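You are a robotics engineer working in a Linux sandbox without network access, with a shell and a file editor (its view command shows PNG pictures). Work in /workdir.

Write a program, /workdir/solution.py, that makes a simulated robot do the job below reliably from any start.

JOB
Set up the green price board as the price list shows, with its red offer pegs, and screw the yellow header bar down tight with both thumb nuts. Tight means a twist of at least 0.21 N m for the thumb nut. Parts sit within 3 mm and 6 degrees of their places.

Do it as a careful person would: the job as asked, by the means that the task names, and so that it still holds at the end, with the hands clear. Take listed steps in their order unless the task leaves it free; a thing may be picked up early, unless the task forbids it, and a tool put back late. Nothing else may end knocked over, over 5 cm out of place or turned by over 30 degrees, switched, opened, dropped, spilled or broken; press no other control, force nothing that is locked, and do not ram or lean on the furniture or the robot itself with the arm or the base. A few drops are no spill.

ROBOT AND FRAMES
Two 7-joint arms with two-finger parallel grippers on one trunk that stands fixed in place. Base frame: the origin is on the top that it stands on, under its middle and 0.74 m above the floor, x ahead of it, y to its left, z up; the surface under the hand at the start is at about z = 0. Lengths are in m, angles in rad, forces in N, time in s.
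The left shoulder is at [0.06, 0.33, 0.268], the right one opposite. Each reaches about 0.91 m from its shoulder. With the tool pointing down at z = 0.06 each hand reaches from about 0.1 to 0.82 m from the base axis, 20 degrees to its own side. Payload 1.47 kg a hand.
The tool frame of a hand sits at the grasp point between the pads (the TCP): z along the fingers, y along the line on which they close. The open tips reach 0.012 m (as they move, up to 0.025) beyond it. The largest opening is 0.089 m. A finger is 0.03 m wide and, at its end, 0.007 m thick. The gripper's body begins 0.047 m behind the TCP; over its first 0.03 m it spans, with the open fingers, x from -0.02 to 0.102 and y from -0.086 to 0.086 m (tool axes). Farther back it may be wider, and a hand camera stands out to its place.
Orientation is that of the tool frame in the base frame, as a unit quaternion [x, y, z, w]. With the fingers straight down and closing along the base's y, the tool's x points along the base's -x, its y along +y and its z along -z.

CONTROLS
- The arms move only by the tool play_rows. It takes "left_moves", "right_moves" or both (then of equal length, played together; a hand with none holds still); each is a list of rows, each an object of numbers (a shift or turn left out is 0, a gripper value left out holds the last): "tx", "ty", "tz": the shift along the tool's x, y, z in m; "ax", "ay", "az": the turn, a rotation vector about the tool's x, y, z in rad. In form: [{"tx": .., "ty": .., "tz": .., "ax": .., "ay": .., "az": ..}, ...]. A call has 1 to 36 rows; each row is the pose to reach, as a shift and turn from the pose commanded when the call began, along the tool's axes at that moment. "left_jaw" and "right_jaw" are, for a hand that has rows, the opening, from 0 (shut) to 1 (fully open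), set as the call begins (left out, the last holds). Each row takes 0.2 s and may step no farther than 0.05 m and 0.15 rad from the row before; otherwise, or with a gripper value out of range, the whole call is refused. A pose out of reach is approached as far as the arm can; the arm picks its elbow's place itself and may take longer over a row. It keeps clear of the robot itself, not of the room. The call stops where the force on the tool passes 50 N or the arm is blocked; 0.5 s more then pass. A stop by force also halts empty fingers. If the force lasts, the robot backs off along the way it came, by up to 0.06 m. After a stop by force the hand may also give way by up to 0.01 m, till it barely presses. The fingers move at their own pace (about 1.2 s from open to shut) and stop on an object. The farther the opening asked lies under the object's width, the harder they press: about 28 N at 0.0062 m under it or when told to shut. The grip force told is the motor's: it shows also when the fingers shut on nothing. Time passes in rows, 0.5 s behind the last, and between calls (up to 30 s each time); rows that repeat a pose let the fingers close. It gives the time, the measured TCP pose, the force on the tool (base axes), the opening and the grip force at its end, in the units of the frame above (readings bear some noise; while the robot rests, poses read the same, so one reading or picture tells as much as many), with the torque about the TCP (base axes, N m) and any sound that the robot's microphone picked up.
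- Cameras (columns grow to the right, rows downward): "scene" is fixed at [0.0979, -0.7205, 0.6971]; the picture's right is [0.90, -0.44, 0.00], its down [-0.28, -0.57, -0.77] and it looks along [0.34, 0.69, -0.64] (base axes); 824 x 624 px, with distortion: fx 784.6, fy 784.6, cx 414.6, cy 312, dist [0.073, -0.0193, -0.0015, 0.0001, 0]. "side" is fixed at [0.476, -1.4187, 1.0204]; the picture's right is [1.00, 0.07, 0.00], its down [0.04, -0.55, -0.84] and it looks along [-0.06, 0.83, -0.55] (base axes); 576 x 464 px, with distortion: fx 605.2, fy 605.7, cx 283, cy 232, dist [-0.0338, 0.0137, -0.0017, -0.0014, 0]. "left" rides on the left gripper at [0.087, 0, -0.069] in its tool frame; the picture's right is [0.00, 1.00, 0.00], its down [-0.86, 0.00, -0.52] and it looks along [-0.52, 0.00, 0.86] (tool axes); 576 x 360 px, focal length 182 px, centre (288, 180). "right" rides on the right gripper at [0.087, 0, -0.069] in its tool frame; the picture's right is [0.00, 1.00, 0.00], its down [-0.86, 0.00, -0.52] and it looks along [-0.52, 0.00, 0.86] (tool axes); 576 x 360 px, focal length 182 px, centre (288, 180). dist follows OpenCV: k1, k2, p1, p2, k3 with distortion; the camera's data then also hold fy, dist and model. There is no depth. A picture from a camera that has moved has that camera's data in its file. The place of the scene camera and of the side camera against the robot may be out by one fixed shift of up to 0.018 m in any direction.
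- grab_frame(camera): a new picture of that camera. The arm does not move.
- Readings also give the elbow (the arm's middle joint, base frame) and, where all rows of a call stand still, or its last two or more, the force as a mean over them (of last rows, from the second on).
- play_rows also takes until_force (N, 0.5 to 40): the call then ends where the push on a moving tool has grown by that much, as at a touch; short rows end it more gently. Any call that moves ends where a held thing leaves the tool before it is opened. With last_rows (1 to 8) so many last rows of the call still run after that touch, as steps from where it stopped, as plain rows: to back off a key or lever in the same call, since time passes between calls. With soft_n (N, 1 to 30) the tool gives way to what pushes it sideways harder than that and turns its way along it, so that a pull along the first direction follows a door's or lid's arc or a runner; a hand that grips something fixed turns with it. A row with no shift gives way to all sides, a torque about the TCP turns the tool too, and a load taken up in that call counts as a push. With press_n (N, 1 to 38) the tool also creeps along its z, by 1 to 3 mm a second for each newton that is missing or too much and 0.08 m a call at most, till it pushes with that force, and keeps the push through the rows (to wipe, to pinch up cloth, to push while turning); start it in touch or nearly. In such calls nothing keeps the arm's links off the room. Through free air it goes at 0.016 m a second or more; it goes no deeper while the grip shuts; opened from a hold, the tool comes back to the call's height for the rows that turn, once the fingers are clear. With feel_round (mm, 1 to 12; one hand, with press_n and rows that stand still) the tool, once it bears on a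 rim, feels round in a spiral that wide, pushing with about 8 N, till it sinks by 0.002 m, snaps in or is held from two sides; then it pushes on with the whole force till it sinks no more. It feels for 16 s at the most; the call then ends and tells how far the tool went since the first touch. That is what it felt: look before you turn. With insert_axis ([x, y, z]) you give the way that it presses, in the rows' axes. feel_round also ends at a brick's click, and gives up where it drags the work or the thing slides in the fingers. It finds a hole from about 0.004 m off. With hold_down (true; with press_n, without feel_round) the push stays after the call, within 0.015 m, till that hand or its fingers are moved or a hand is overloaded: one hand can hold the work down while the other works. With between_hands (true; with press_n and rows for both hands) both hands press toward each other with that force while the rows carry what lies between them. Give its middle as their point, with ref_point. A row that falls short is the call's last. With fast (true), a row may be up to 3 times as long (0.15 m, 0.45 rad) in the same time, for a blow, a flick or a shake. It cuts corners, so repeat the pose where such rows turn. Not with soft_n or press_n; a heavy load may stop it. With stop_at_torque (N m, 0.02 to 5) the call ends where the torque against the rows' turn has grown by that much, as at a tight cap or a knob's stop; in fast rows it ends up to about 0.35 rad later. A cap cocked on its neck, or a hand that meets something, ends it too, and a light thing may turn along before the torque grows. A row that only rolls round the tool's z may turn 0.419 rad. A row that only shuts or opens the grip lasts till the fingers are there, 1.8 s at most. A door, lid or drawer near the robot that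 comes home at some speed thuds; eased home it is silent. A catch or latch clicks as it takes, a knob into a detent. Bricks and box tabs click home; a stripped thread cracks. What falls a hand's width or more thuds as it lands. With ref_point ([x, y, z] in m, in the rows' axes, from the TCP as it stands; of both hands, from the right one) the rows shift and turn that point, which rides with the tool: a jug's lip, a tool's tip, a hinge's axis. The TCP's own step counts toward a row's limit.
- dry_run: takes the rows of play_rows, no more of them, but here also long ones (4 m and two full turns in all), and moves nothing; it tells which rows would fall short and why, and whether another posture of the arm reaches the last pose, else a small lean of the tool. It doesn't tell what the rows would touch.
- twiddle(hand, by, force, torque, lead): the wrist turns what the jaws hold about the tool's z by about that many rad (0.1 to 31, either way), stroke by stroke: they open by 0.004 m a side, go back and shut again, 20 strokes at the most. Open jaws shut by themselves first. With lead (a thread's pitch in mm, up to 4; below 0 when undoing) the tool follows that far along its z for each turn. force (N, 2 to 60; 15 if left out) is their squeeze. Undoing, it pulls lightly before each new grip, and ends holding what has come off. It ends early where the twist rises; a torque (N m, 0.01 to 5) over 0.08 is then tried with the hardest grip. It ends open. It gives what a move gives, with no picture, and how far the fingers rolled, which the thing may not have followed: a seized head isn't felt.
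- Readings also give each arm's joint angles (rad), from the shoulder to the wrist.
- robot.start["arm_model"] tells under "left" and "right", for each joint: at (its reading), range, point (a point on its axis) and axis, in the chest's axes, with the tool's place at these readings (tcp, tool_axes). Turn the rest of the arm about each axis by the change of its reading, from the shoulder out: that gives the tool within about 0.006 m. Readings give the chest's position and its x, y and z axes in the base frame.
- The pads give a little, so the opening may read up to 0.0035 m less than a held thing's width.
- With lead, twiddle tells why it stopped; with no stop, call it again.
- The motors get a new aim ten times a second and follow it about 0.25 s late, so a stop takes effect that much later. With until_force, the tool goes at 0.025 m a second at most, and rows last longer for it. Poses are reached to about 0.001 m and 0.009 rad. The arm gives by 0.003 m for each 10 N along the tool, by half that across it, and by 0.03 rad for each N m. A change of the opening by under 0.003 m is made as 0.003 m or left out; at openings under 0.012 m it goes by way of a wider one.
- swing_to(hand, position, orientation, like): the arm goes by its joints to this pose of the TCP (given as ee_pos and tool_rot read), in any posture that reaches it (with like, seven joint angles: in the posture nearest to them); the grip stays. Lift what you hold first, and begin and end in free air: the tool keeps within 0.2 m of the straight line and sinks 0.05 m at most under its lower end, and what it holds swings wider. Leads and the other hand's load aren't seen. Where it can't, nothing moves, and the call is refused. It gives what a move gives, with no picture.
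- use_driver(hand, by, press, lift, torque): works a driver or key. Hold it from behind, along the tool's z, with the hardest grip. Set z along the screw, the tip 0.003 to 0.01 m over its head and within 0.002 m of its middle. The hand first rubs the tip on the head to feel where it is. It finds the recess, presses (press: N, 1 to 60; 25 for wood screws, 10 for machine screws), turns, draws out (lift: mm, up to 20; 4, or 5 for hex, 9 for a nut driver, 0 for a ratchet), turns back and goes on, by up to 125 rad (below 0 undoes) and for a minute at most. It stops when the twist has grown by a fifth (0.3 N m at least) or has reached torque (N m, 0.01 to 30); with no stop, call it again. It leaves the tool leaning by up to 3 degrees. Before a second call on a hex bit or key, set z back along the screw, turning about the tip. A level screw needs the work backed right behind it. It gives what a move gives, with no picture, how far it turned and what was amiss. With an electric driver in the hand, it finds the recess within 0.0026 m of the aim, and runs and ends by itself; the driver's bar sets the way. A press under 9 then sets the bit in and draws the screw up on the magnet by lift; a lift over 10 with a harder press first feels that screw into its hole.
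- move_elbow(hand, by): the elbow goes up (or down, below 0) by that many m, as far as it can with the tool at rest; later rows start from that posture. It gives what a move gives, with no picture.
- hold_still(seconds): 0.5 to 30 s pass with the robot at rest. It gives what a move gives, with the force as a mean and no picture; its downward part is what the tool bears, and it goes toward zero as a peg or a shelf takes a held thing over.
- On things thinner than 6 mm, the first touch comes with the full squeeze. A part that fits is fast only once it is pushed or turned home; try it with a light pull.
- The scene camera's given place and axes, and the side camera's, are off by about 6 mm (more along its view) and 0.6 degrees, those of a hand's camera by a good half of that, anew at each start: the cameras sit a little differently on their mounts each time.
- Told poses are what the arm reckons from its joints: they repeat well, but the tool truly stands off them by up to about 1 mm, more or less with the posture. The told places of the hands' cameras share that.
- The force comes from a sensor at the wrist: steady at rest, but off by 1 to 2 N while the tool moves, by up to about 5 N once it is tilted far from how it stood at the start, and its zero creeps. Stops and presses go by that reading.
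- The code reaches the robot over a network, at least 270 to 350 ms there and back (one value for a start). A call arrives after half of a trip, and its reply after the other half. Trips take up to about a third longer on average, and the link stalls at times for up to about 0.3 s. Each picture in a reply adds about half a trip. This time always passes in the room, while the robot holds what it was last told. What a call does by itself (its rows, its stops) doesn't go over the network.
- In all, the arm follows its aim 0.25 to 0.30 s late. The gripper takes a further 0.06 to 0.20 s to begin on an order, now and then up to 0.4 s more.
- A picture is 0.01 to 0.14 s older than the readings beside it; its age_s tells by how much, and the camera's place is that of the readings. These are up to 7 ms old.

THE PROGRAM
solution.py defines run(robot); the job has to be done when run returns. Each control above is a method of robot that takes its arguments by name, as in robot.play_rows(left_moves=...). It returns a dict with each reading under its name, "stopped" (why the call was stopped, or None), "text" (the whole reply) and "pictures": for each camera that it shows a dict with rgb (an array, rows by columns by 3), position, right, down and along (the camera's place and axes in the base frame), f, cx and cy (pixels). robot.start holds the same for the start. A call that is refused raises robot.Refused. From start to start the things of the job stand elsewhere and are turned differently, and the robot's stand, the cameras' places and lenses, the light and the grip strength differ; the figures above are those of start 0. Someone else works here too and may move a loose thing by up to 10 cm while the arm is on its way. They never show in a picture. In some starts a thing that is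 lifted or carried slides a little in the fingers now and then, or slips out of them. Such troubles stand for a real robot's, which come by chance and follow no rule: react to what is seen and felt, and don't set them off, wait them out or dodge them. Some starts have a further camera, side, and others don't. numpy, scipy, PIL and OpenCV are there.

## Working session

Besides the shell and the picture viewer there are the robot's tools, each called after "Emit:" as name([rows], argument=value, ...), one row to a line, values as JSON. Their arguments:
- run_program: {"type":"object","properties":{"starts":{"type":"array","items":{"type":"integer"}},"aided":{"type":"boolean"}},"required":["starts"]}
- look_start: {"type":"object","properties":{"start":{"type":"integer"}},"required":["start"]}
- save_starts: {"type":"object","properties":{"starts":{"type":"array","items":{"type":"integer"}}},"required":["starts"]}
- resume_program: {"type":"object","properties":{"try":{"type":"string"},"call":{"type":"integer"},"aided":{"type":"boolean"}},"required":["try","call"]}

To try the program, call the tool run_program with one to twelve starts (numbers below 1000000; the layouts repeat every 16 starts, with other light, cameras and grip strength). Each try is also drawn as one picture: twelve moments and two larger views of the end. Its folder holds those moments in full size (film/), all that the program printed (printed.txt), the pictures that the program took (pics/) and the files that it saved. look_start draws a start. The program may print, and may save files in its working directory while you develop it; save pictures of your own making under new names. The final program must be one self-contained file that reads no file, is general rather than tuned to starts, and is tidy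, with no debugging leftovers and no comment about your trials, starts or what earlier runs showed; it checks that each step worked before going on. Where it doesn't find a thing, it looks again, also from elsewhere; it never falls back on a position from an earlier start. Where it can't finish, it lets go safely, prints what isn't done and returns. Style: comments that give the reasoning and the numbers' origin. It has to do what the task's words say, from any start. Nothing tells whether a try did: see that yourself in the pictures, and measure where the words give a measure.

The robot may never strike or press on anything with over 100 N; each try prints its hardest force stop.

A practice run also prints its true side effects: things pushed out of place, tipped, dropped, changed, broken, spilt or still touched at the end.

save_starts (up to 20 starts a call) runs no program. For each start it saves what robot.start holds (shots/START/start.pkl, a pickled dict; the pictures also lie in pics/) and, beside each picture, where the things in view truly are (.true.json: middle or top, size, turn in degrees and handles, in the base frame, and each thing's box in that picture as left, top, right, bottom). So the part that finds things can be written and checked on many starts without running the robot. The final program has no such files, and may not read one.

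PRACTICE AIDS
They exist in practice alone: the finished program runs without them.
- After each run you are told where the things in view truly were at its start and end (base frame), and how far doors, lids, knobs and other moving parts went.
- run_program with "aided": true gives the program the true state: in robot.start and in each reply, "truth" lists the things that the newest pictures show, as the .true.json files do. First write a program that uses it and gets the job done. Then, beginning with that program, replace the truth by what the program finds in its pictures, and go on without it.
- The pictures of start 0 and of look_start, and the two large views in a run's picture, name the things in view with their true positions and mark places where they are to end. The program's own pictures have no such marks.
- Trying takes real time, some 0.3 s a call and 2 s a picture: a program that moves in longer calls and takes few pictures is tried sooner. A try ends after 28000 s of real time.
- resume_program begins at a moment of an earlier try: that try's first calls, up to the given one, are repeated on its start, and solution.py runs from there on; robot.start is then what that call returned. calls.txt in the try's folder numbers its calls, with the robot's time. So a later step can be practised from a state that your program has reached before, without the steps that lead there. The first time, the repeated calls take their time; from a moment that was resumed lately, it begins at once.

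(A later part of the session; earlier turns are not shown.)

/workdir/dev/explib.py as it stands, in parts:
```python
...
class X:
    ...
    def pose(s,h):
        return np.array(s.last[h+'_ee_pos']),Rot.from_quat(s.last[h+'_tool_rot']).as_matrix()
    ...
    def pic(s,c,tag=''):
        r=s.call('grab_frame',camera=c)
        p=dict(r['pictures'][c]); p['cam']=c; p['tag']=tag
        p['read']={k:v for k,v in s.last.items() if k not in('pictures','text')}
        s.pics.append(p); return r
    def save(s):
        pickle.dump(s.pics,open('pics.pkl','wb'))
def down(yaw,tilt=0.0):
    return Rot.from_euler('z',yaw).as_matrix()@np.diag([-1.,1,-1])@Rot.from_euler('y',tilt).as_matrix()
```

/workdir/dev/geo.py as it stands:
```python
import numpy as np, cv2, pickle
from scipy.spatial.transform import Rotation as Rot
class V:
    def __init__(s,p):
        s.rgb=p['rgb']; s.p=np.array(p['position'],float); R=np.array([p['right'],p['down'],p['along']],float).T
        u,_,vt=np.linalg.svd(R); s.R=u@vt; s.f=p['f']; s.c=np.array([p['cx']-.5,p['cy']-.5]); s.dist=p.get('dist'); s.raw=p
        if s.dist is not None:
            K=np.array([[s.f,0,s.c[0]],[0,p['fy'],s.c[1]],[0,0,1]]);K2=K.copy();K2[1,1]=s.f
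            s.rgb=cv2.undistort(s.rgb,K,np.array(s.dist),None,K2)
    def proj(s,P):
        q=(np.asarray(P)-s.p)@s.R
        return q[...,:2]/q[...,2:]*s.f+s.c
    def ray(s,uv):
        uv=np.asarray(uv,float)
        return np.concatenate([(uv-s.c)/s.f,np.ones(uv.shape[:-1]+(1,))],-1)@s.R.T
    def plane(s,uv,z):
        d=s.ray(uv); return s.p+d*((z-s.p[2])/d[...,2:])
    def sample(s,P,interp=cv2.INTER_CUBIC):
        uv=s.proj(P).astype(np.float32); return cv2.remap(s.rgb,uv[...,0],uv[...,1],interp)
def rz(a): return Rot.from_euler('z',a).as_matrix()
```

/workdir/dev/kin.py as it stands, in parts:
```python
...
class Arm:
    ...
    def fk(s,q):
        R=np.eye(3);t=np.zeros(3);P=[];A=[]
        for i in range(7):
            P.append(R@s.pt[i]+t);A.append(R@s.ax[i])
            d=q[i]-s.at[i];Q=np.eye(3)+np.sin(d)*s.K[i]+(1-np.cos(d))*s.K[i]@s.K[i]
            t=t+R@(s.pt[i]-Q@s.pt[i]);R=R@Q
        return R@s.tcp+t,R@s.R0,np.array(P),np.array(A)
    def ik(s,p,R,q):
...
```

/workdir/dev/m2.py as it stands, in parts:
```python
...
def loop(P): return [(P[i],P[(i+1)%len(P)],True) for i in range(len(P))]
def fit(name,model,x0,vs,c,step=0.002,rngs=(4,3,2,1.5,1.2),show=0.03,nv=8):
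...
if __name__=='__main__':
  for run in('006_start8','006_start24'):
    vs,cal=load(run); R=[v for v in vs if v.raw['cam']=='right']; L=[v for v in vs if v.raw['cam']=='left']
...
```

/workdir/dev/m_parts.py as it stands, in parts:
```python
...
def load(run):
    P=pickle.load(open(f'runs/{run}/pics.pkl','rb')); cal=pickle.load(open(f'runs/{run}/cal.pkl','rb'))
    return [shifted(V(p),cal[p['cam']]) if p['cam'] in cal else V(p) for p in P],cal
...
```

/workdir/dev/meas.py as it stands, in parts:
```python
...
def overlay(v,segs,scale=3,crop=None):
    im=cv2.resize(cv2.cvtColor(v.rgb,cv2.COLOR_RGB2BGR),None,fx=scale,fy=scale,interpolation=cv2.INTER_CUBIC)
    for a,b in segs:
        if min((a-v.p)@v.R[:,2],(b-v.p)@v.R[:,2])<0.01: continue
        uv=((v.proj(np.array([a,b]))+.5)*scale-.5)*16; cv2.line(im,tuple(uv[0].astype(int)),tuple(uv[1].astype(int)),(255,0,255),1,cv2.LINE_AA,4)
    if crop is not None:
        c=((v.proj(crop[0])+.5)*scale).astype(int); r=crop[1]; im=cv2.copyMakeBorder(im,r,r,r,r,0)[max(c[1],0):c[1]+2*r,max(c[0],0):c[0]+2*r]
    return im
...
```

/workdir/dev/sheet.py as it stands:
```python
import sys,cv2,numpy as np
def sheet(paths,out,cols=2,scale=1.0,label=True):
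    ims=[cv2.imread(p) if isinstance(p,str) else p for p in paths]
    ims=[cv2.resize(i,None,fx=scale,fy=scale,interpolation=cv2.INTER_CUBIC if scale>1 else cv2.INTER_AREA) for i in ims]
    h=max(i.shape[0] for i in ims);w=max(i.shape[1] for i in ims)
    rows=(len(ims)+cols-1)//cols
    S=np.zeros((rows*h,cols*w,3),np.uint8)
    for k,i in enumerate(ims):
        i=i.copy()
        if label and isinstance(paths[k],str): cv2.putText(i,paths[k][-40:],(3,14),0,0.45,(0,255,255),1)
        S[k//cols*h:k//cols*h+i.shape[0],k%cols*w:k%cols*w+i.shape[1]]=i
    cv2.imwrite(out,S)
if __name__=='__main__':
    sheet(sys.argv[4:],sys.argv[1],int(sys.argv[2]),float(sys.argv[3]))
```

View /workdir/view/a.png

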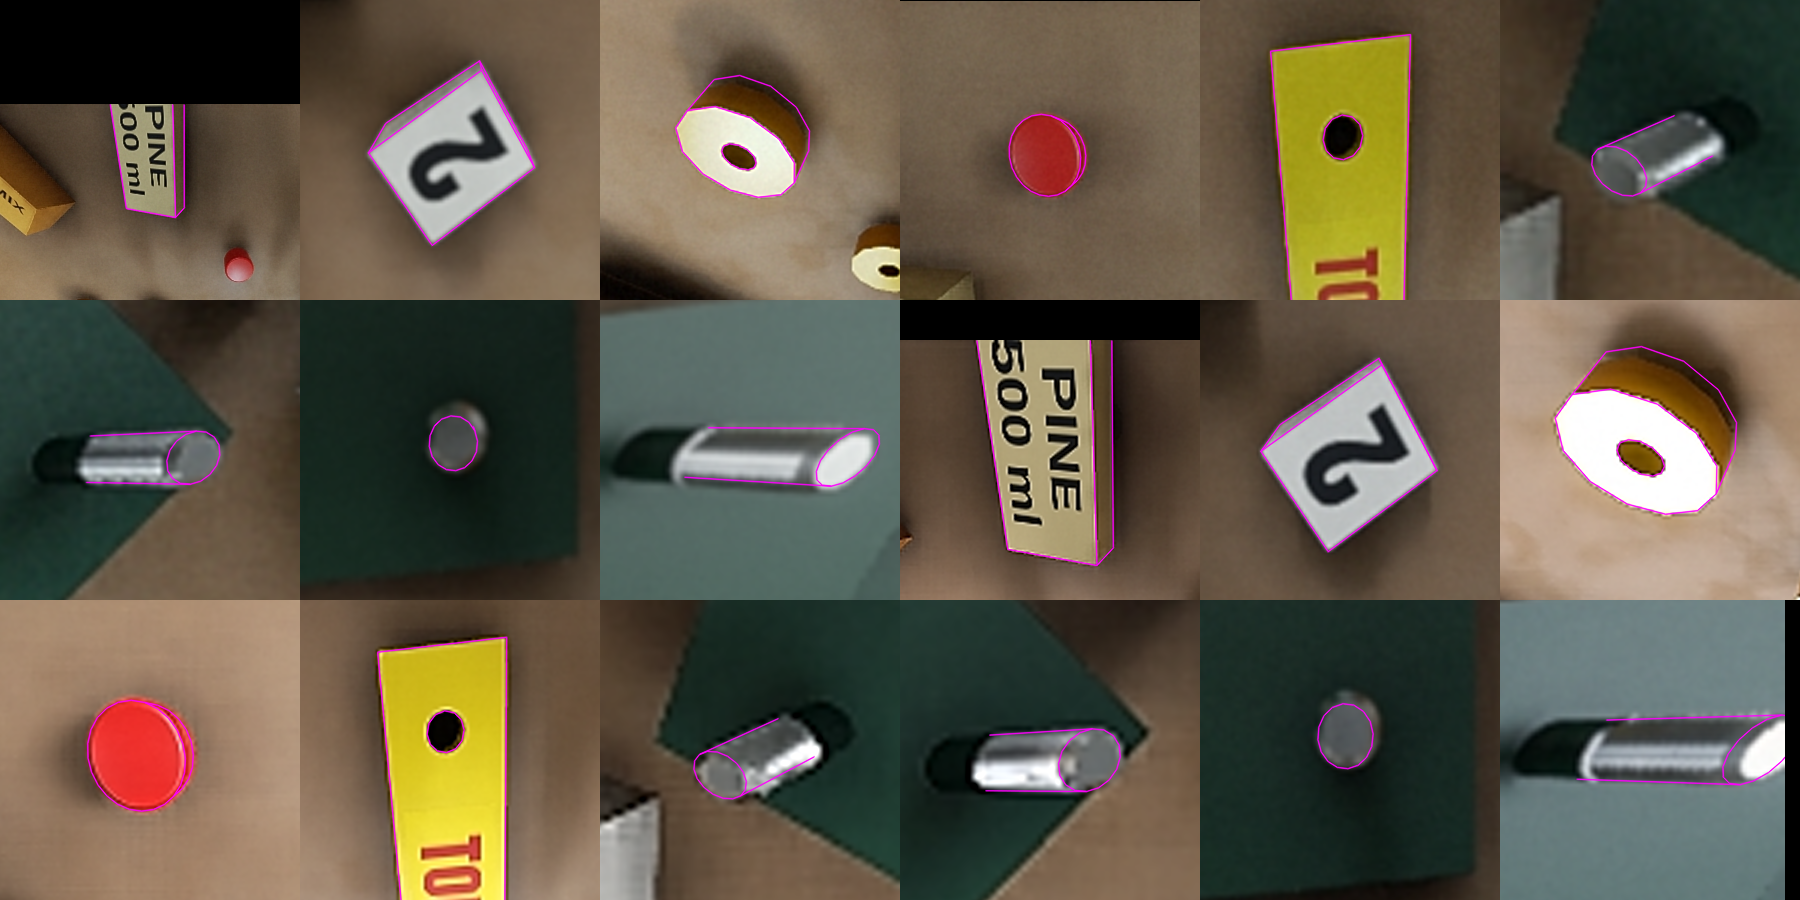

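```bash
cd /workdir && cat > dev/m3.py <<'E'
from m2 import *
def sframe(x):
    X,Y,yaw,lean=x[:4]; u=np.array([np.cos(yaw),np.sin(yaw),0]); n=np.array([-np.sin(yaw),np.cos(yaw),0]); w=n*np.sin(lean)+np.array([0,0,np.cos(lean)])
    return np.array([X,Y,0]),u,w
def sign(x,c):
    o,u,w=sframe(x); W,L,b,g0,g1,g2,g3=x[4:]
    f=lambda a,b:o+a*u+b*w
    return loop([f(-W/2,b),f(W/2,b),f(W/2,L),f(-W/2,L)])+loop([f(g0,g2),f(g1,g2),f(g1,g3),f(g0,g3)])
vs,cal=load('006_start24')
# triangulate by hand-picked pixels
def tri(obs):
    A=0;b=0
    for i,uv in obs:
        d=vs[i].ray(np.array(uv,float)); d/=np.linalg.norm(d); M=np.eye(3)-np.outer(d,d); A=A+M; b=b+M@vs[i].p
    return np.linalg.solve(A,b)
s=1.1
print('bl',vs[10].plane(np.array([461,171])/s,0.002),'br',vs[10].plane(np.array([173,171])/s,0.002))
print('red top',tri([(10,np.array([301,279])/s),(11,np.array([1098-634,234])/s),(12,np.array([1810-1268,91])/s)]))
print('red bot',tri([(10,np.array([302,197])/s),(11,np.array([1073-634,149])/s),(12,np.array([1715-1268,79])/s)]))
a=vs[10].plane(np.array([461,171])/s,0.002);b=vs[10].plane(np.array([173,171])/s,0.002)
r1=tri([(10,np.array([301,279])/s),(11,np.array([1098-634,234])/s),(12,np.array([1810-1268,91])/s)])
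lean=np.arctan2(r1[0]-a[0],r1[2]); x=np.r_[(a+b)[:2]/2,np.arctan2(*(b-a)[[1,0]]),lean]; print(x)
o,u,w=sframe(x)
g=np.arange(-0.21,0.21,0.0005); h=np.arange(0.34,-0.02,-0.0005); U,Wv=np.meshgrid(g,h)
out=[]
for i in (11,48):
    im=cv2.cvtColor(vs[i].sample(o+U[...,None]*u+Wv[...,None]*w),cv2.COLOR_RGB2BGR)
    for m in range(-200,341,20):
        k=(m+210)*2; cv2.line(im,(k,0),(k,8),(255,0,255)); cv2.putText(im,str(m),(k-10,20),0,0.33,(255,0,255)); k=(340-m)*2; cv2.line(im,(0,k),(8,k),(255,0,255)); cv2.putText(im,str(m),(10,k+3),0,0.33,(255,0,255))
    out.append(im)
sheet(out,'view/a.png',2)
E
python3 dev/m3.py
```

```text
bl [0.47951334 0.21469931 0.002     ] br [ 0.48164644 -0.20908761  0.002     ]
red top [ 0.5549601  -0.02036901  0.1403383 ]
red bot [ 0.49655488 -0.01999158  0.03655546]
[ 0.48057989  0.00280585 -1.56576295  0.49327815]
```

View /workdir/view/a.png

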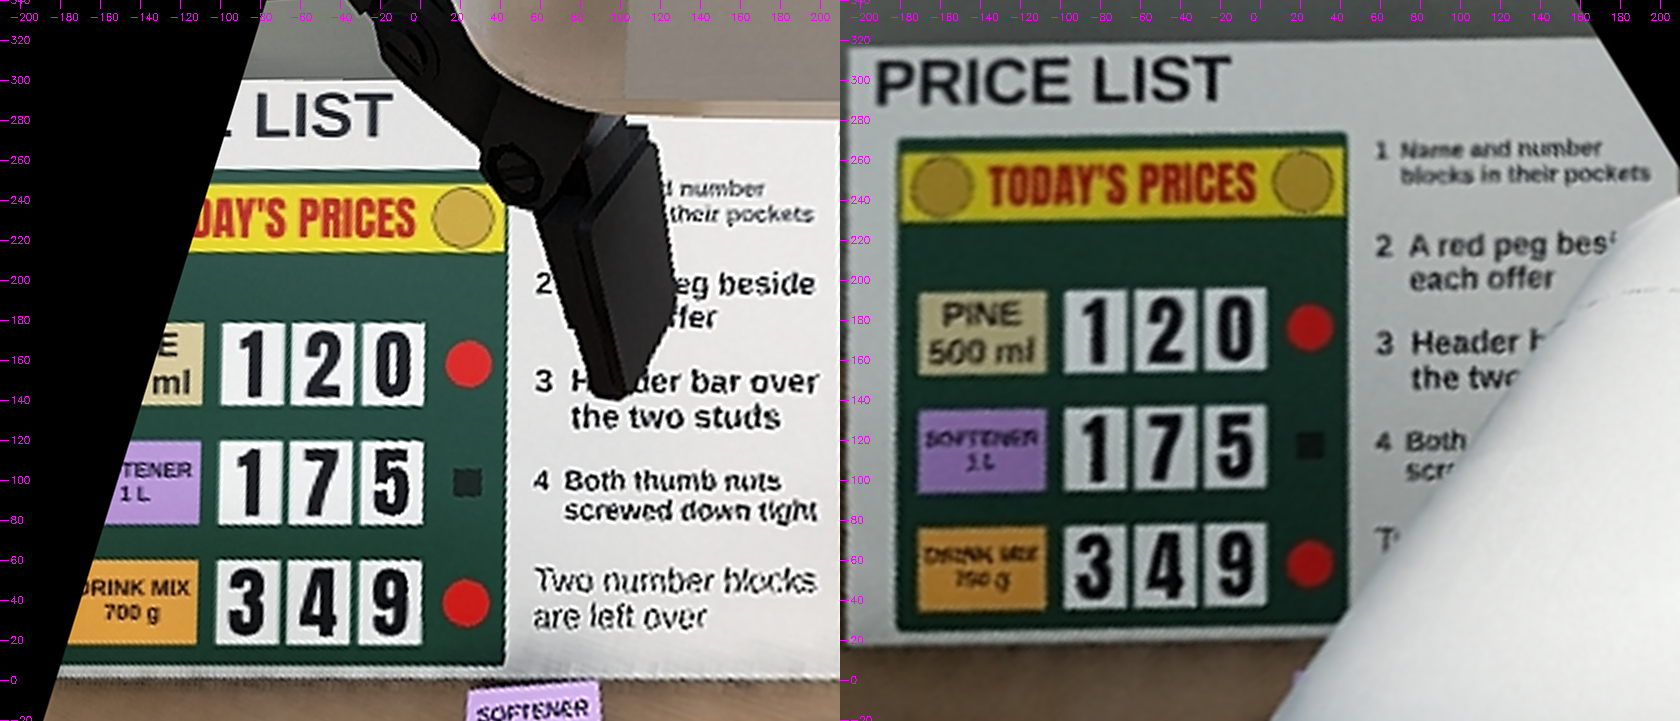

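```bash
cd /workdir && cat > dev/m4.py <<'E'
from m2 import *
def sframe(x):
    X,Y,yaw,lean=x[:4]; u=np.array([np.cos(yaw),np.sin(yaw),0]); n=np.array([-np.sin(yaw),np.cos(yaw),0]); w=n*np.sin(lean)+np.array([0,0,np.cos(lean)])
    return np.array([X,Y,0]),u,w
def sign(x,c):
    o,u,w=sframe(x); W,L,b,g0,g1,g2,g3,nx,nw,dx,dp,dw,y0,yp,th=x[4:]
    f=lambda a,b:o+a*u+b*w
    box=lambda x0,x1,y0,y1:loop([f(x0,y0),f(x1,y0),f(x1,y1),f(x0,y1)])
    S=box(-W/2,W/2,b,L)+box(g0,g1,g2,g3)
    for r in range(3):
        y=y0-r*yp; S+=box(nx-nw/2,nx+nw/2,y-th/2,y+th/2)
        for k in range(3): S+=box(dx+k*dp-dw/2,dx+k*dp+dw/2,y-th/2,y+th/2)
    return S
for run in('006_start8','006_start24'):
    vs,cal=load(run); G=[vs[i] for i in(10,11,12,49,0,27,7,34)]
    import m2; m2.good=lambda v,c:True
    x=fit('sign',sign,np.r_[.4785,.002,-1.5708,.515,np.array([420,298,0,-184,42,8,255,-143,64,-84,34.5,31,159,60,42])/1000],G,np.array([.53,.05,.1]),step=0.008,rngs=(4,3,2,1.5,1.2,1.2),show=0.3)
E
time python3 dev/m4.py
```

```text
sign [ 4.74720e+02  8.80000e-01 -1.56919e+03  5.24390e+02  4.20230e+02
  2.94110e+02  5.59000e+00 -1.85160e+02  4.24800e+01  1.15100e+01
  2.58070e+02 -1.42150e+02  6.42900e+01 -8.50400e+01  3.52200e+01
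  3.14800e+01  1.61160e+02  5.92800e+01  4.16300e+01]
sign [ 4.74160e+02  1.49000e+00 -1.56762e+03  5.25240e+02  4.18020e+02
  2.96160e+02  6.26000e+00 -1.84400e+02  4.18500e+01  1.21300e+01
  2.59550e+02 -1.41890e+02  6.35600e+01 -8.53200e+01  3.51400e+01
  3.09800e+01  1.60970e+02  5.90000e+01  4.12700e+01]
real	0m13.629s
user	0m17.413s
sys	0m0.280s
```

```bash
cd /workdir && python3 - <<'E'
import sys; sys.path.insert(0,'dev')
from meas import *
from kin import Arm
ims=[]
def draw(v,q,A,p=None):
    pass
P=pickle.load(open('runs/004_start11/pics.pkl','rb'))+pickle.load(open('runs/006_start24/pics.pkl','rb'))
ims=[cv2.cvtColor(p['rgb'],cv2.COLOR_RGB2BGR) for p in P if p['cam']=='side']
sheet(ims[:6],'view/a.png',3,1.1)
E
```

```text
(no output)
```

View /workdir/view/a.png

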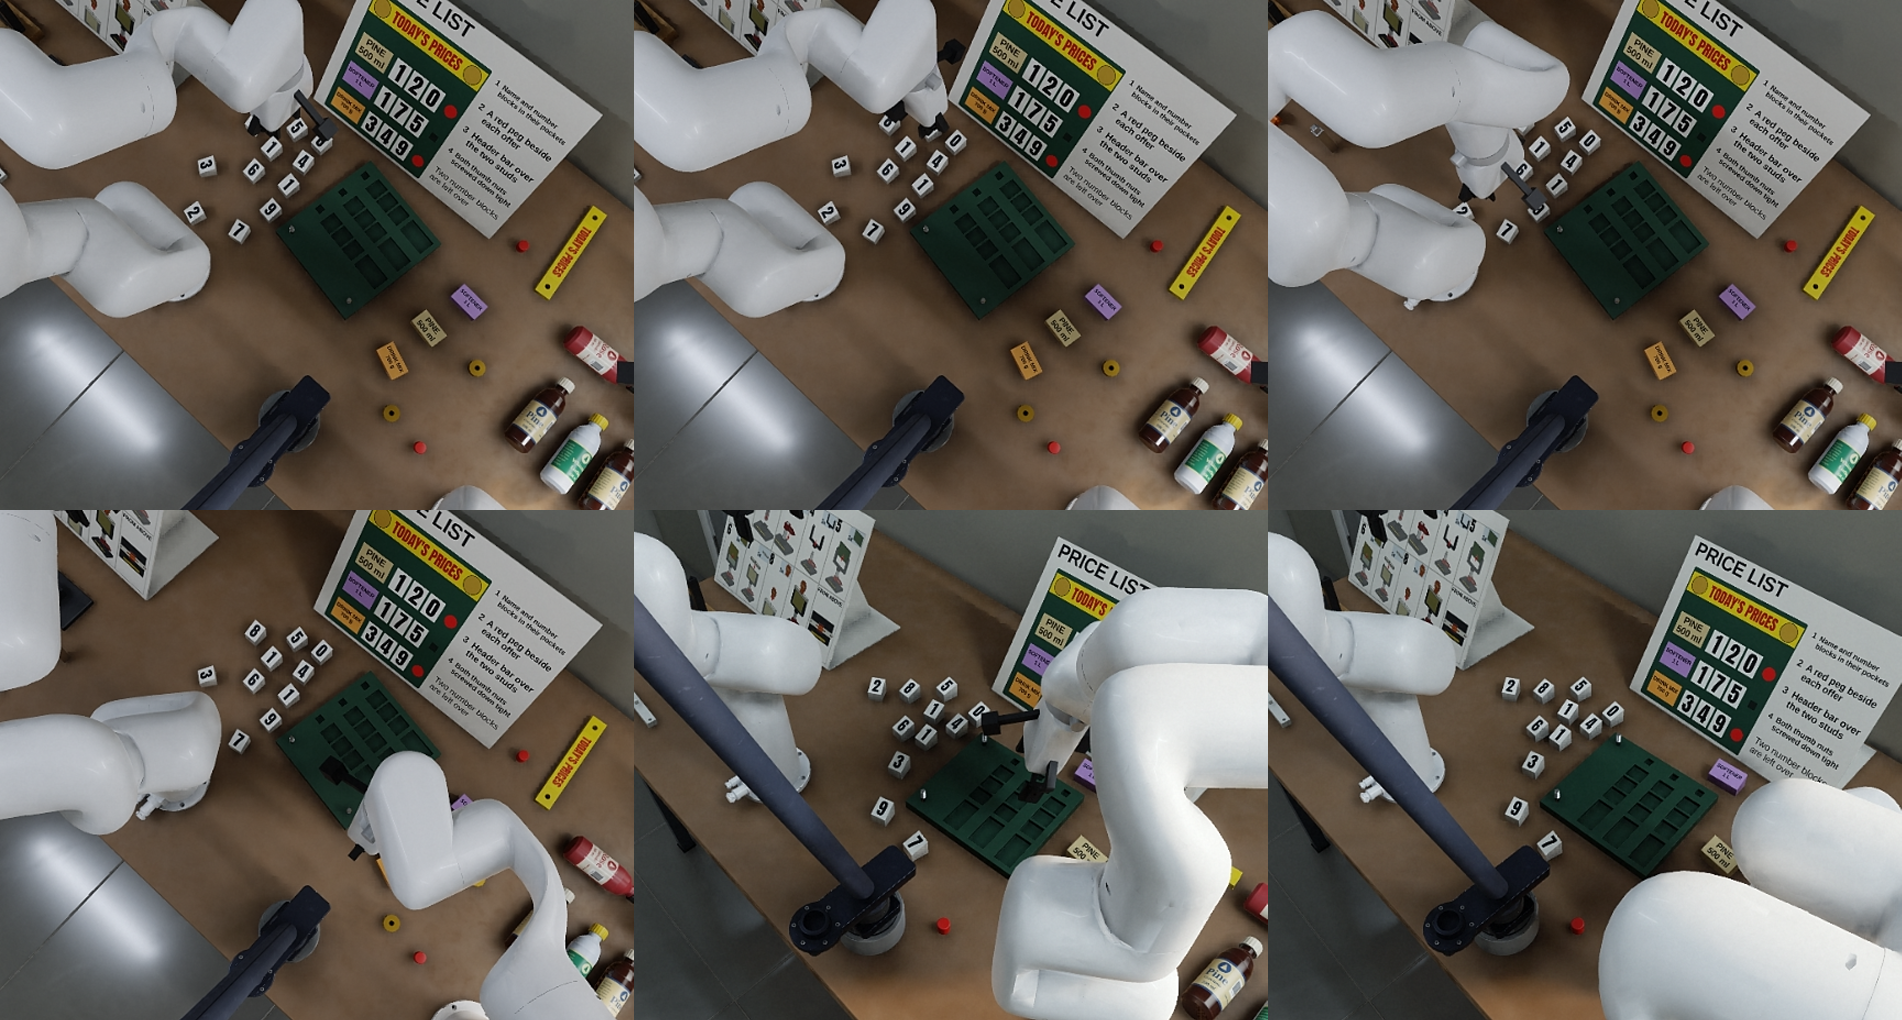

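```bash
cd /workdir && cat > dev/m5.py <<'E'
from meas import *
from kin import Arm
def caps(A,q,w):
    p,R,P,X=A.fk(q); S,P3,E,W,Fl=P[0],P[2],P[3],P[4],P[6]; u=(P3-S)/np.linalg.norm(P3-S); a2,a4,a6=X[1],X[3],X[5]
    f=X[4]*np.sign(X[4]@(W-E)); z=R[:,2]; K=Fl-0.097*z
    T=lambda x,y,zz:p+R@[x,y,zz]
    C=[(S*[1,1,0],S,.05),(S-.0*a2,S+.075*a2,.05),(S+.075*a2,S+.075*a2+.09*u,.045),(S+.075*a2+.09*u,S+.17*u,.045),(S+.17*u,E,.047),(E,E-.065*a4,.045),(E-.065*a4,W-.27*f-.06*a4,.042),(W-.27*f-.06*a4,W-.21*f,.042),(W-.21*f,W-.13*f,.04),(W-.13*f,W+.06*a6,.032),(W+.05*a6,W-.02*a6,.04),(W-.02*a6,K,.04),(K-.0*z,Fl,.04)]
    y=w/2+.026; zf=.0591+.055*np.sqrt(1-((y-.035)/.055)**2)-.15
    B=[]
    def box(x0,x1,y0,y1,z0,z1):
        c=np.array([[x,y,zz] for x in(x0,x1) for y in(y0,y1) for zz in(z0,z1)])
        return [(T(*c[i]),T(*c[j])) for i in range(8) for j in range(i) if bin(i^j).count('1')==1]
    for s in(-1,1):
        B+=box(-.015,.015,s*w/2,s*(w/2+.007),zf+.02,zf+.061)+box(-.012,.012,s*(y-.008),s*(y+.008),zf-.008,zf+.008)
    B+=box(-.037,.037,-.052,.052,-.15,-.09)+box(-.02,.02,-.04,.04,-.09,-.047)+box(.072,.102,-.013,.013,-.095,-.06)
    return C,B
def draw(v,C,B,scale):
    im=overlay(v,B,scale); M=np.zeros(im.shape[:2],np.uint8)
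    for a,b,r in C:
        for t in np.linspace(0,1,12):
            c=a+(b-a)*t; d=(c-v.p)@v.R[:,2]
            if d>0.1: cv2.circle(M,tuple(((v.proj(c)+.5)*scale).astype(int)),int(r/d*v.f*scale),255,-1)
    im[cv2.morphologyEx(M,cv2.MORPH_GRADIENT,np.ones((2,2),np.uint8))>0]=(0,255,0)
    return im
trunk=[(np.array([0,0,0.]),np.array([0,0,.05]),.045),(np.array([-.09,0,.105]),np.array([.05,0,.105]),.028),(np.array([-.02,0,.11]),np.array([-.25,0,.7]),.02)]
ims=[]
for s,c in((0,'side'),(3,'scene'),(3,'side'),(11,'scene'),(7,'side'),(2,'scene')):
    d=pickle.load(open(f'shots/{s}/start.pkl','rb')); v=V(d['pictures'][c]); C=list(trunk);B=[]
    for h in('left','right'):
        a,b=caps(Arm(d,h),np.array(d[h+'_joint angles']),0.089); C+=a;B+=b
    ims.append(cv2.resize(draw(v,C,B,1),(640,490)))
sheet(ims,'view/a.png',3)
E
python3 dev/m5.py
```

```text
(no output)
```

View /workdir/view/a.png

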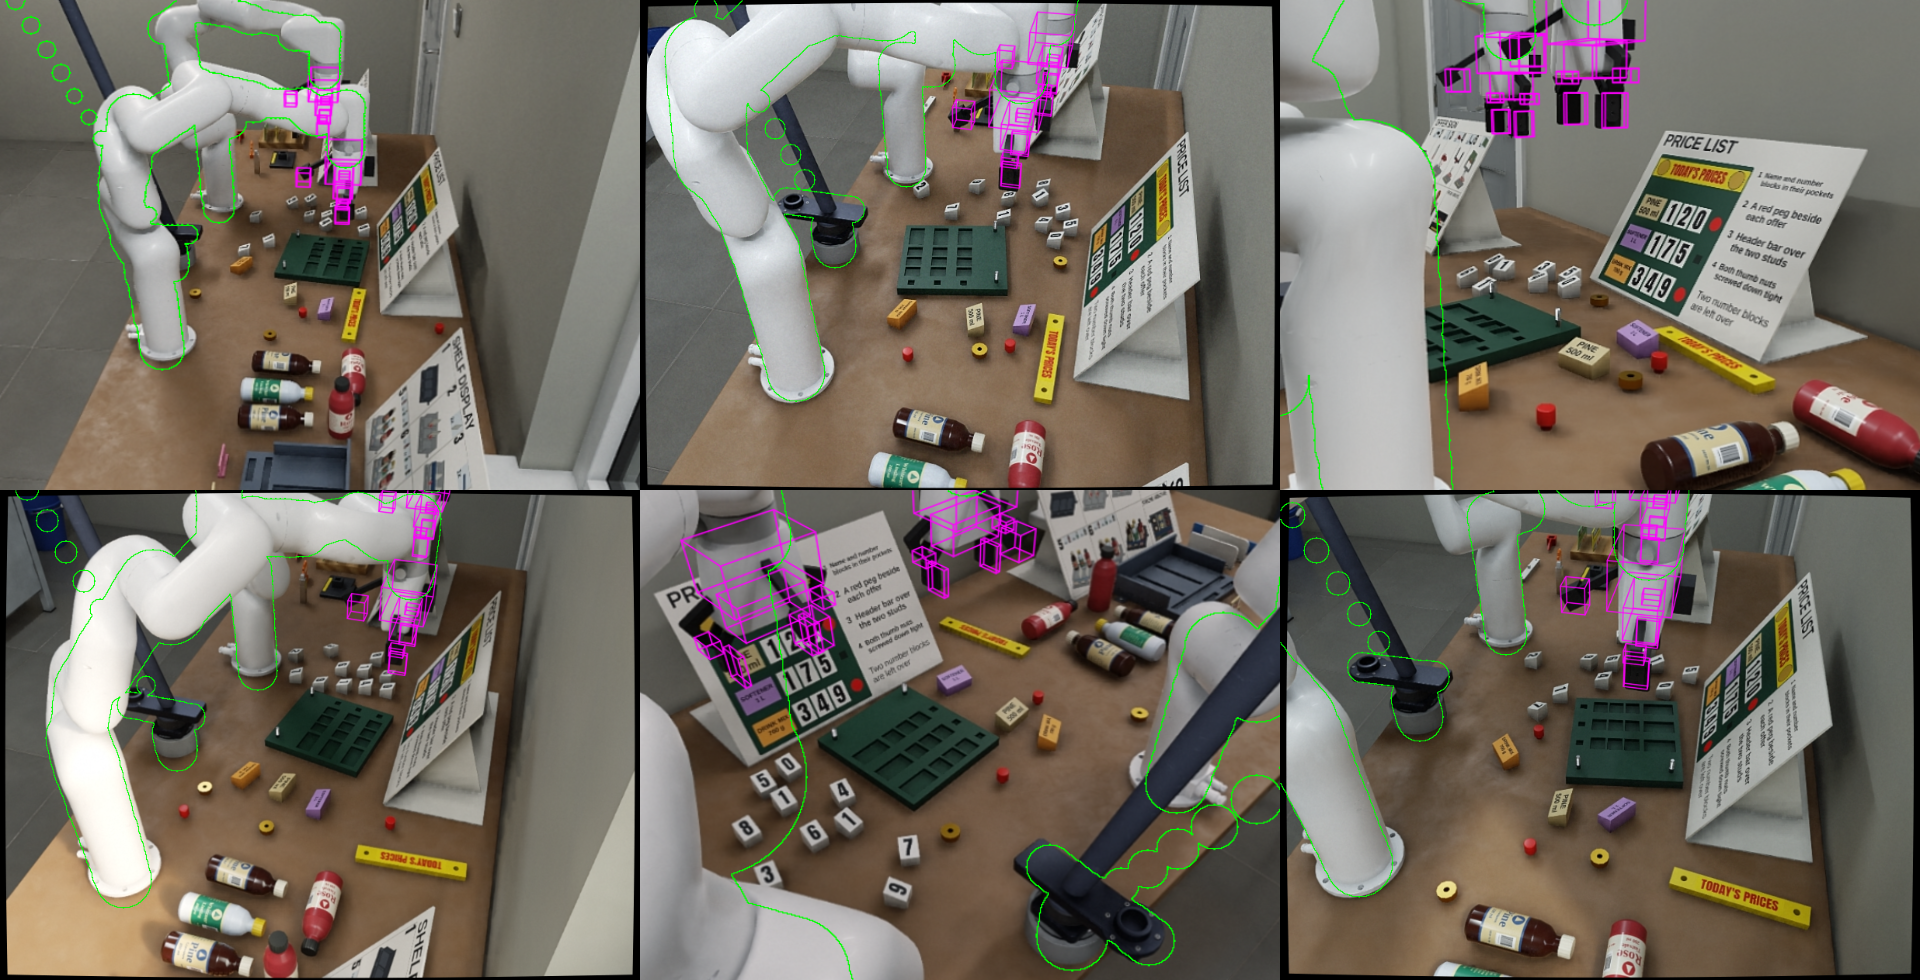

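```bash
cd /workdir && cat > dev/explib2.py <<'E'
import builtins
_LOG=open('log.txt','w')
def print(*a,**k): builtins.print(*a,file=_LOG,flush=True)
class Y(X):
    def __init__(s,robot,model=None):
        X.__init__(s,robot); s.A={h:Arm(model or robot.start,h) for h in('left','right')}; s.cmd={h:s.pose(h) for h in s.A}
    def call(s,name,**k):
        r=getattr(s.r,name)(**k)
        if 'left_ee_pos' in r: s.last=r
        return r
    def show(s,h,r,tag):
        print(tag,'t',r['clock'],np.round(np.array(r[h+'_ee_pos'])*1000,1),'F',r[h+'_force'],'T',r[h+'_ft_torque'],'w',r[h+'_opening'],r[h+'_finger_force'],'q7',r[h+'_joint angles'][6],'|',r['stopped'],[l for l in r['text'].split('\n') if not l.startswith(('left_','right_','chest','clock','left joints','right joints'))])
    def swing(s,h,p,R):
        p=np.array(p,float); A=s.A[h]; S=A.pt[0]; az=np.arctan2(p[1]-S[1],p[0]-S[0])*(1 if h=='right' else -1)
        q=A.ik(p,R,[az,0.1,0,2.1,0,1.0,0])
        r=s.call('swing_to',hand=h,position=list(map(float,p)),orientation=list(map(float,Rot.from_matrix(R).as_quat())),like=list(map(float,np.clip(q,-3,3)))); s.cmd[h]=(p,R)
    def to(s,h,p,R=None,step=0.03,astep=0.14,still=0,w=None,tag='',**k):
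        p0,R0=s.cmd[h]; R=R0 if R is None else R; p=np.array(p,float)
        d=R0.T@(p-p0); a=Rot.from_matrix(R0.T@R).as_rotvec()
        n=int(max(1,np.ceil(np.linalg.norm(d)/step),np.ceil(np.linalg.norm(a)/astep)))
        rows=[dict(zip(['tx','ty','tz','ax','ay','az'],map(float,np.r_[d,a]*min(1,(i+1)/n)))) for i in range(n+still)]
        if w is not None: k[h+'_jaw']=w/0.089
        r=s.call('play_rows',**{h+'_moves':rows},**k); s.cmd[h]=(p,R)
        if r['stopped']: s.cmd[h]=(s.pose(h)[0],R)
        s.show(h,r,tag); return r
    def dz(s,h,d,**k): return s.to(h,s.cmd[h][0]+[0,0,d],**k)
E
cat dev/explib.py dev/kin.py dev/explib2.py > solution.py; cat >> solution.py <<'E'
def run(robot):
    x=Y(robot); h='right'
    try: go(x,h,robot)
    finally: x.save()
def go(x,h,robot):
    x.swing('right',[0.33,-0.03,0.17],down(-1.57)); x.dz(h,0,w=0.04,still=3)
    x.swing('left',[0.33,0.25,0.14],down(1.57,-0.8)); x.call('hold_still',seconds=0.5); x.pic('left','grip')
    x.to(h,x.cmd[h][0],down(-3.14),still=2); x.pic('left','grip')
    x.to(h,x.cmd[h][0],down(1.57),still=2); x.pic('left','grip')
    x.dz(h,0,w=0.089,still=6); x.pic('left','grip')
    x.swing('left',[0.25,0.50,0.33],down(1.57))
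    B=np.array([.28477,.02108,0]); ba=np.radians(5.33); Q=Rot.from_euler('z',ba).as_matrix()
    def carry(name,xy,yaw,z,w,tgt,tyaw,zt):
        x.swing(h,[*xy,0.10],down(yaw)); x.dz(h,0,w=w,still=5,tag=name); x.pic(h,name+' pre')
        x.to(h,[*xy,z],until_force=6,tag='down')
        x.dz(h,0,w=0,tag='grip'); x.pic(h,name+' grip')
        x.to(h,[*xy,0.11],tag='up'); 
        t=Q@np.array([*tgt,0])+B
        x.to(h,[t[0],t[1],0.11],down(tyaw),tag='over')
        x.to(h,[t[0],t[1],zt],still=2,tag='hover'); x.pic(h,name+' hover')
    carry('pine',[.3025,-.15415],-1.6508,0.035,0.042,[-.062,.022],ba,0.062)
    x.dz(h,-0.022,step=0.002,until_force=4,tag='insert'); x.call('hold_still',seconds=0.5); x.dz(h,0,tag='rest'); x.pic(h,'pine in')
    x.dz(h,0,w=0.037,tag='open'); x.dz(h,0.06,tag='up'); x.pic(h,'pine out'); print([t for t in x.last['truth'] if 'pine' in t['name']])
    carry('peg',[.35158,-.21733],-1.57,0.0345,0.034,[.083,-.082],-1.57,0.062)
    x.dz(h,-0.022,step=0.002,until_force=4,tag='insert'); x.dz(h,0,tag='rest'); x.pic(h,'peg in')
    x.dz(h,0,w=0.027,tag='open'); x.dz(h,0.06,tag='up'); x.pic(h,'peg out'); print([t for t in x.last['truth'] if 'peg' in t['name']])
    carry('bar',[.43008,-.242],-1.4711,0.028,0.042,[0,.087],ba,0.083)
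    x.dz(h,-0.04,step=0.002,until_force=4,tag='insert'); x.dz(h,0,tag='rest'); x.pic(h,'bar in')
    x.dz(h,0,w=0.038,tag='open'); x.dz(h,0.06,tag='up'); x.pic(h,'bar out'); print([t for t in x.last['truth'] if 'bar' in t['name']])
    carry('nut',[.22349,-.26862],-2.294-np.radians(15),0.030,0.042,[-.08,.087],-2.3,0.085)
    x.dz(h,-0.03,step=0.002,until_force=4,tag='insert'); x.dz(h,0,tag='rest'); x.pic(h,'nut in')
    print([t for t in x.last['truth'] if 'nut' in t['name']])
E
```

```text
(no output)
```

Emit:
run_program(starts=[8], aided=true)

```text
start 8: the program crashed; ended at 6 s after 3 calls; force stops 0; side effects: none; picture: runs/007_start8/film.png
truly, at the start (base frame, m): price board middle [0.286, 0.022, 0.023], turned 5.0 degrees; pine name block middle [0.304, -0.154, 0.016], turned -95.0 degrees; number one block middle [0.349, 0.234, 0.016], turned -80.0 degrees; number two block middle [0.314, 0.354, 0.016], turned -58.0 degrees; number zero block middle [0.404, 0.174, 0.016], turned -98.0 degrees; offer peg middle [0.068, -0.082, 0.012], turned -153.0 degrees; softener name block middle [0.437, -0.063, 0.016], turned -84.0 degrees; number one block middle [0.296, 0.199, 0.016], turned -88.0 degrees; number seven block middle [0.13, 0.045, 0.016], turned -101.0 degrees; number five block middle [0.408, 0.262, 0.016], turned -100.0 degrees; drink mix name block middle [0.218, -0.165, 0.016], turned -56.0 degrees; number three block middle [0.22, 0.185, 0.016], turned -73.0 degrees; number four block middle [0.354, 0.18, 0.016], turned -94.0 degrees; number nine block middle [0.136, 0.131, 0.016], turned -73.0 degrees; offer peg middle [0.353, -0.217, 0.012], turned -98.0 degrees; header bar middle [0.432, -0.242, 0.006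], turned -84.0 degrees
truly, at the end (base frame, m): price board middle [0.286, 0.022, 0.023], turned 5.0 degrees; pine name block middle [0.304, -0.154, 0.016], turned -95.0 degrees; number one block middle [0.349, 0.234, 0.016], turned -80.0 degrees; number two block middle [0.314, 0.354, 0.016], turned -58.0 degrees; number zero block middle [0.404, 0.174, 0.016], turned -98.0 degrees; offer peg middle [0.068, -0.082, 0.012], turned -153.0 degrees; softener name block middle [0.437, -0.063, 0.016], turned -84.0 degrees; number one block middle [0.296, 0.199, 0.016], turned -88.0 degrees; number seven block middle [0.13, 0.045, 0.016], turned -101.0 degrees; number five block middle [0.408, 0.262, 0.016], turned -100.0 degrees; drink mix name block middle [0.218, -0.165, 0.016], turned -56.0 degrees; number three block middle [0.22, 0.185, 0.016], turned -73.0 degrees; number four block middle [0.354, 0.18, 0.016], turned -94.0 degrees; number nine block middle [0.136, 0.131, 0.016], turned -73.0 degrees; offer peg middle [0.353, -0.217, 0.012], turned -98.0 degrees; header bar middle [0.432, -0.242, 0.006], turned -84.0 degrees
Traceback (most recent call last):
  File "solution.py", line 90, in run
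    try: go(x,h,robot)
         ~~^^^^^^^^^^^
  File "solution.py", line 94, in go
    x.swing('left',[0.33,0.25,0.14],down(1.57,-0.8)); x.call('hold_still',seconds=0.5); x.pic('left','grip')
    ~~~~~~~^^^^^^^^^^^^^^^^^^^^^^^^^^^^^^^^^^^^^^^^^
  File "solution.py", line 77, in swing
    r=s.call('swing_to',hand=h,position=list(map(float,p)),orientation=list(map(float,Rot.from_matrix(R).as_quat())),like=list(map(float,np.clip(q,-3,3)))); s.cmd[h]=(p,R)
  File "solution.py", line 69, in call
    r=getattr(s.r,name)(**k)
Refused: it found no way there; nothing moved
```

```bash
cd /workdir && cut -c1-330 runs/007_start8/log.txt; tail -3 runs/007_start8/calls.txt
```

```text
 t 5.4 [329.9 -30.4 169.9] F [-0.4, 0.1, -0.2] T [-0.02, -0.06, 0.01] w 0.0396 0.2 q7 -0.733 | None []
1 2.9 s swing_to
2 5.4 s play_rows
```

```bash
cd /workdir && sed -i "s/x.swing('left',\[0.33,0.25,0.14\],down(1.57,-0.8))/x.swing('left',[0.33,0.15,0.14],down(-1.57,-0.9))/" solution.py && cp solution.py dev/t_phys.py
```

```text
(no output)
```

Emit:
run_program(starts=[8], aided=true)

```text
start 8: the program ran to its end; ended at 137 s after 74 calls; force stops 0; side effects: pb nut0 is still touched; picture: runs/008_start8/film.png
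truly, at the start (base frame, m): price board middle [0.286, 0.022, 0.023], turned 5.0 degrees; pine name block middle [0.304, -0.154, 0.016], turned -95.0 degrees; number one block middle [0.349, 0.234, 0.016], turned -80.0 degrees; number two block middle [0.314, 0.354, 0.016], turned -58.0 degrees; number zero block middle [0.404, 0.174, 0.016], turned -98.0 degrees; offer peg middle [0.068, -0.082, 0.012], turned -153.0 degrees; softener name block middle [0.437, -0.063, 0.016], turned -84.0 degrees; number one block middle [0.296, 0.199, 0.016], turned -88.0 degrees; number seven block middle [0.13, 0.045, 0.016], turned -101.0 degrees; number five block middle [0.408, 0.262, 0.016], turned -100.0 degrees; drink mix name block middle [0.218, -0.165, 0.016], turned -56.0 degrees; number three block middle [0.22, 0.185, 0.016], turned -73.0 degrees; number four block middle [0.354, 0.18, 0.016], turned -94.0 degrees; number nine block middle [0.136, 0.131, 0.016], turned -73.0 degrees; offer peg middle [0.353, -0.217, 0.012], turned -98.0 degrees; header bar middle [0.432, -0.242, 0.006], turned -84.0 degrees
truly, at the end (base frame, m): price board middle [0.286, 0.022, 0.023], turned 5.0 degrees; pine name block middle [0.218, 0.037, 0.031], turned 6.0 degrees; number one block middle [0.349, 0.234, 0.016], turned -80.0 degrees; number two block middle [0.314, 0.354, 0.016], turned -58.0 degrees; number zero block middle [0.404, 0.174, 0.016], turned -98.0 degrees; offer peg middle [0.068, -0.082, 0.012], turned -153.0 degrees; softener name block middle [0.437, -0.063, 0.016], turned -84.0 degrees; number one block middle [0.296, 0.199, 0.016], turned -88.0 degrees; number seven block middle [0.13, 0.045, 0.016], turned -101.0 degrees; number five block middle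 [0.408, 0.262, 0.016], turned -100.0 degrees; drink mix name block middle [0.218, -0.165, 0.016], turned -56.0 degrees; number three block middle [0.22, 0.185, 0.016], turned -73.0 degrees; number four block middle [0.354, 0.18, 0.016], turned -94.0 degrees; number nine block middle [0.136, 0.131, 0.016], turned -73.0 degrees; offer peg middle [0.376, -0.052, 0.023], turned -100.0 degrees; header bar middle [0.277, 0.107, 0.034], turned 5.0 degrees
```

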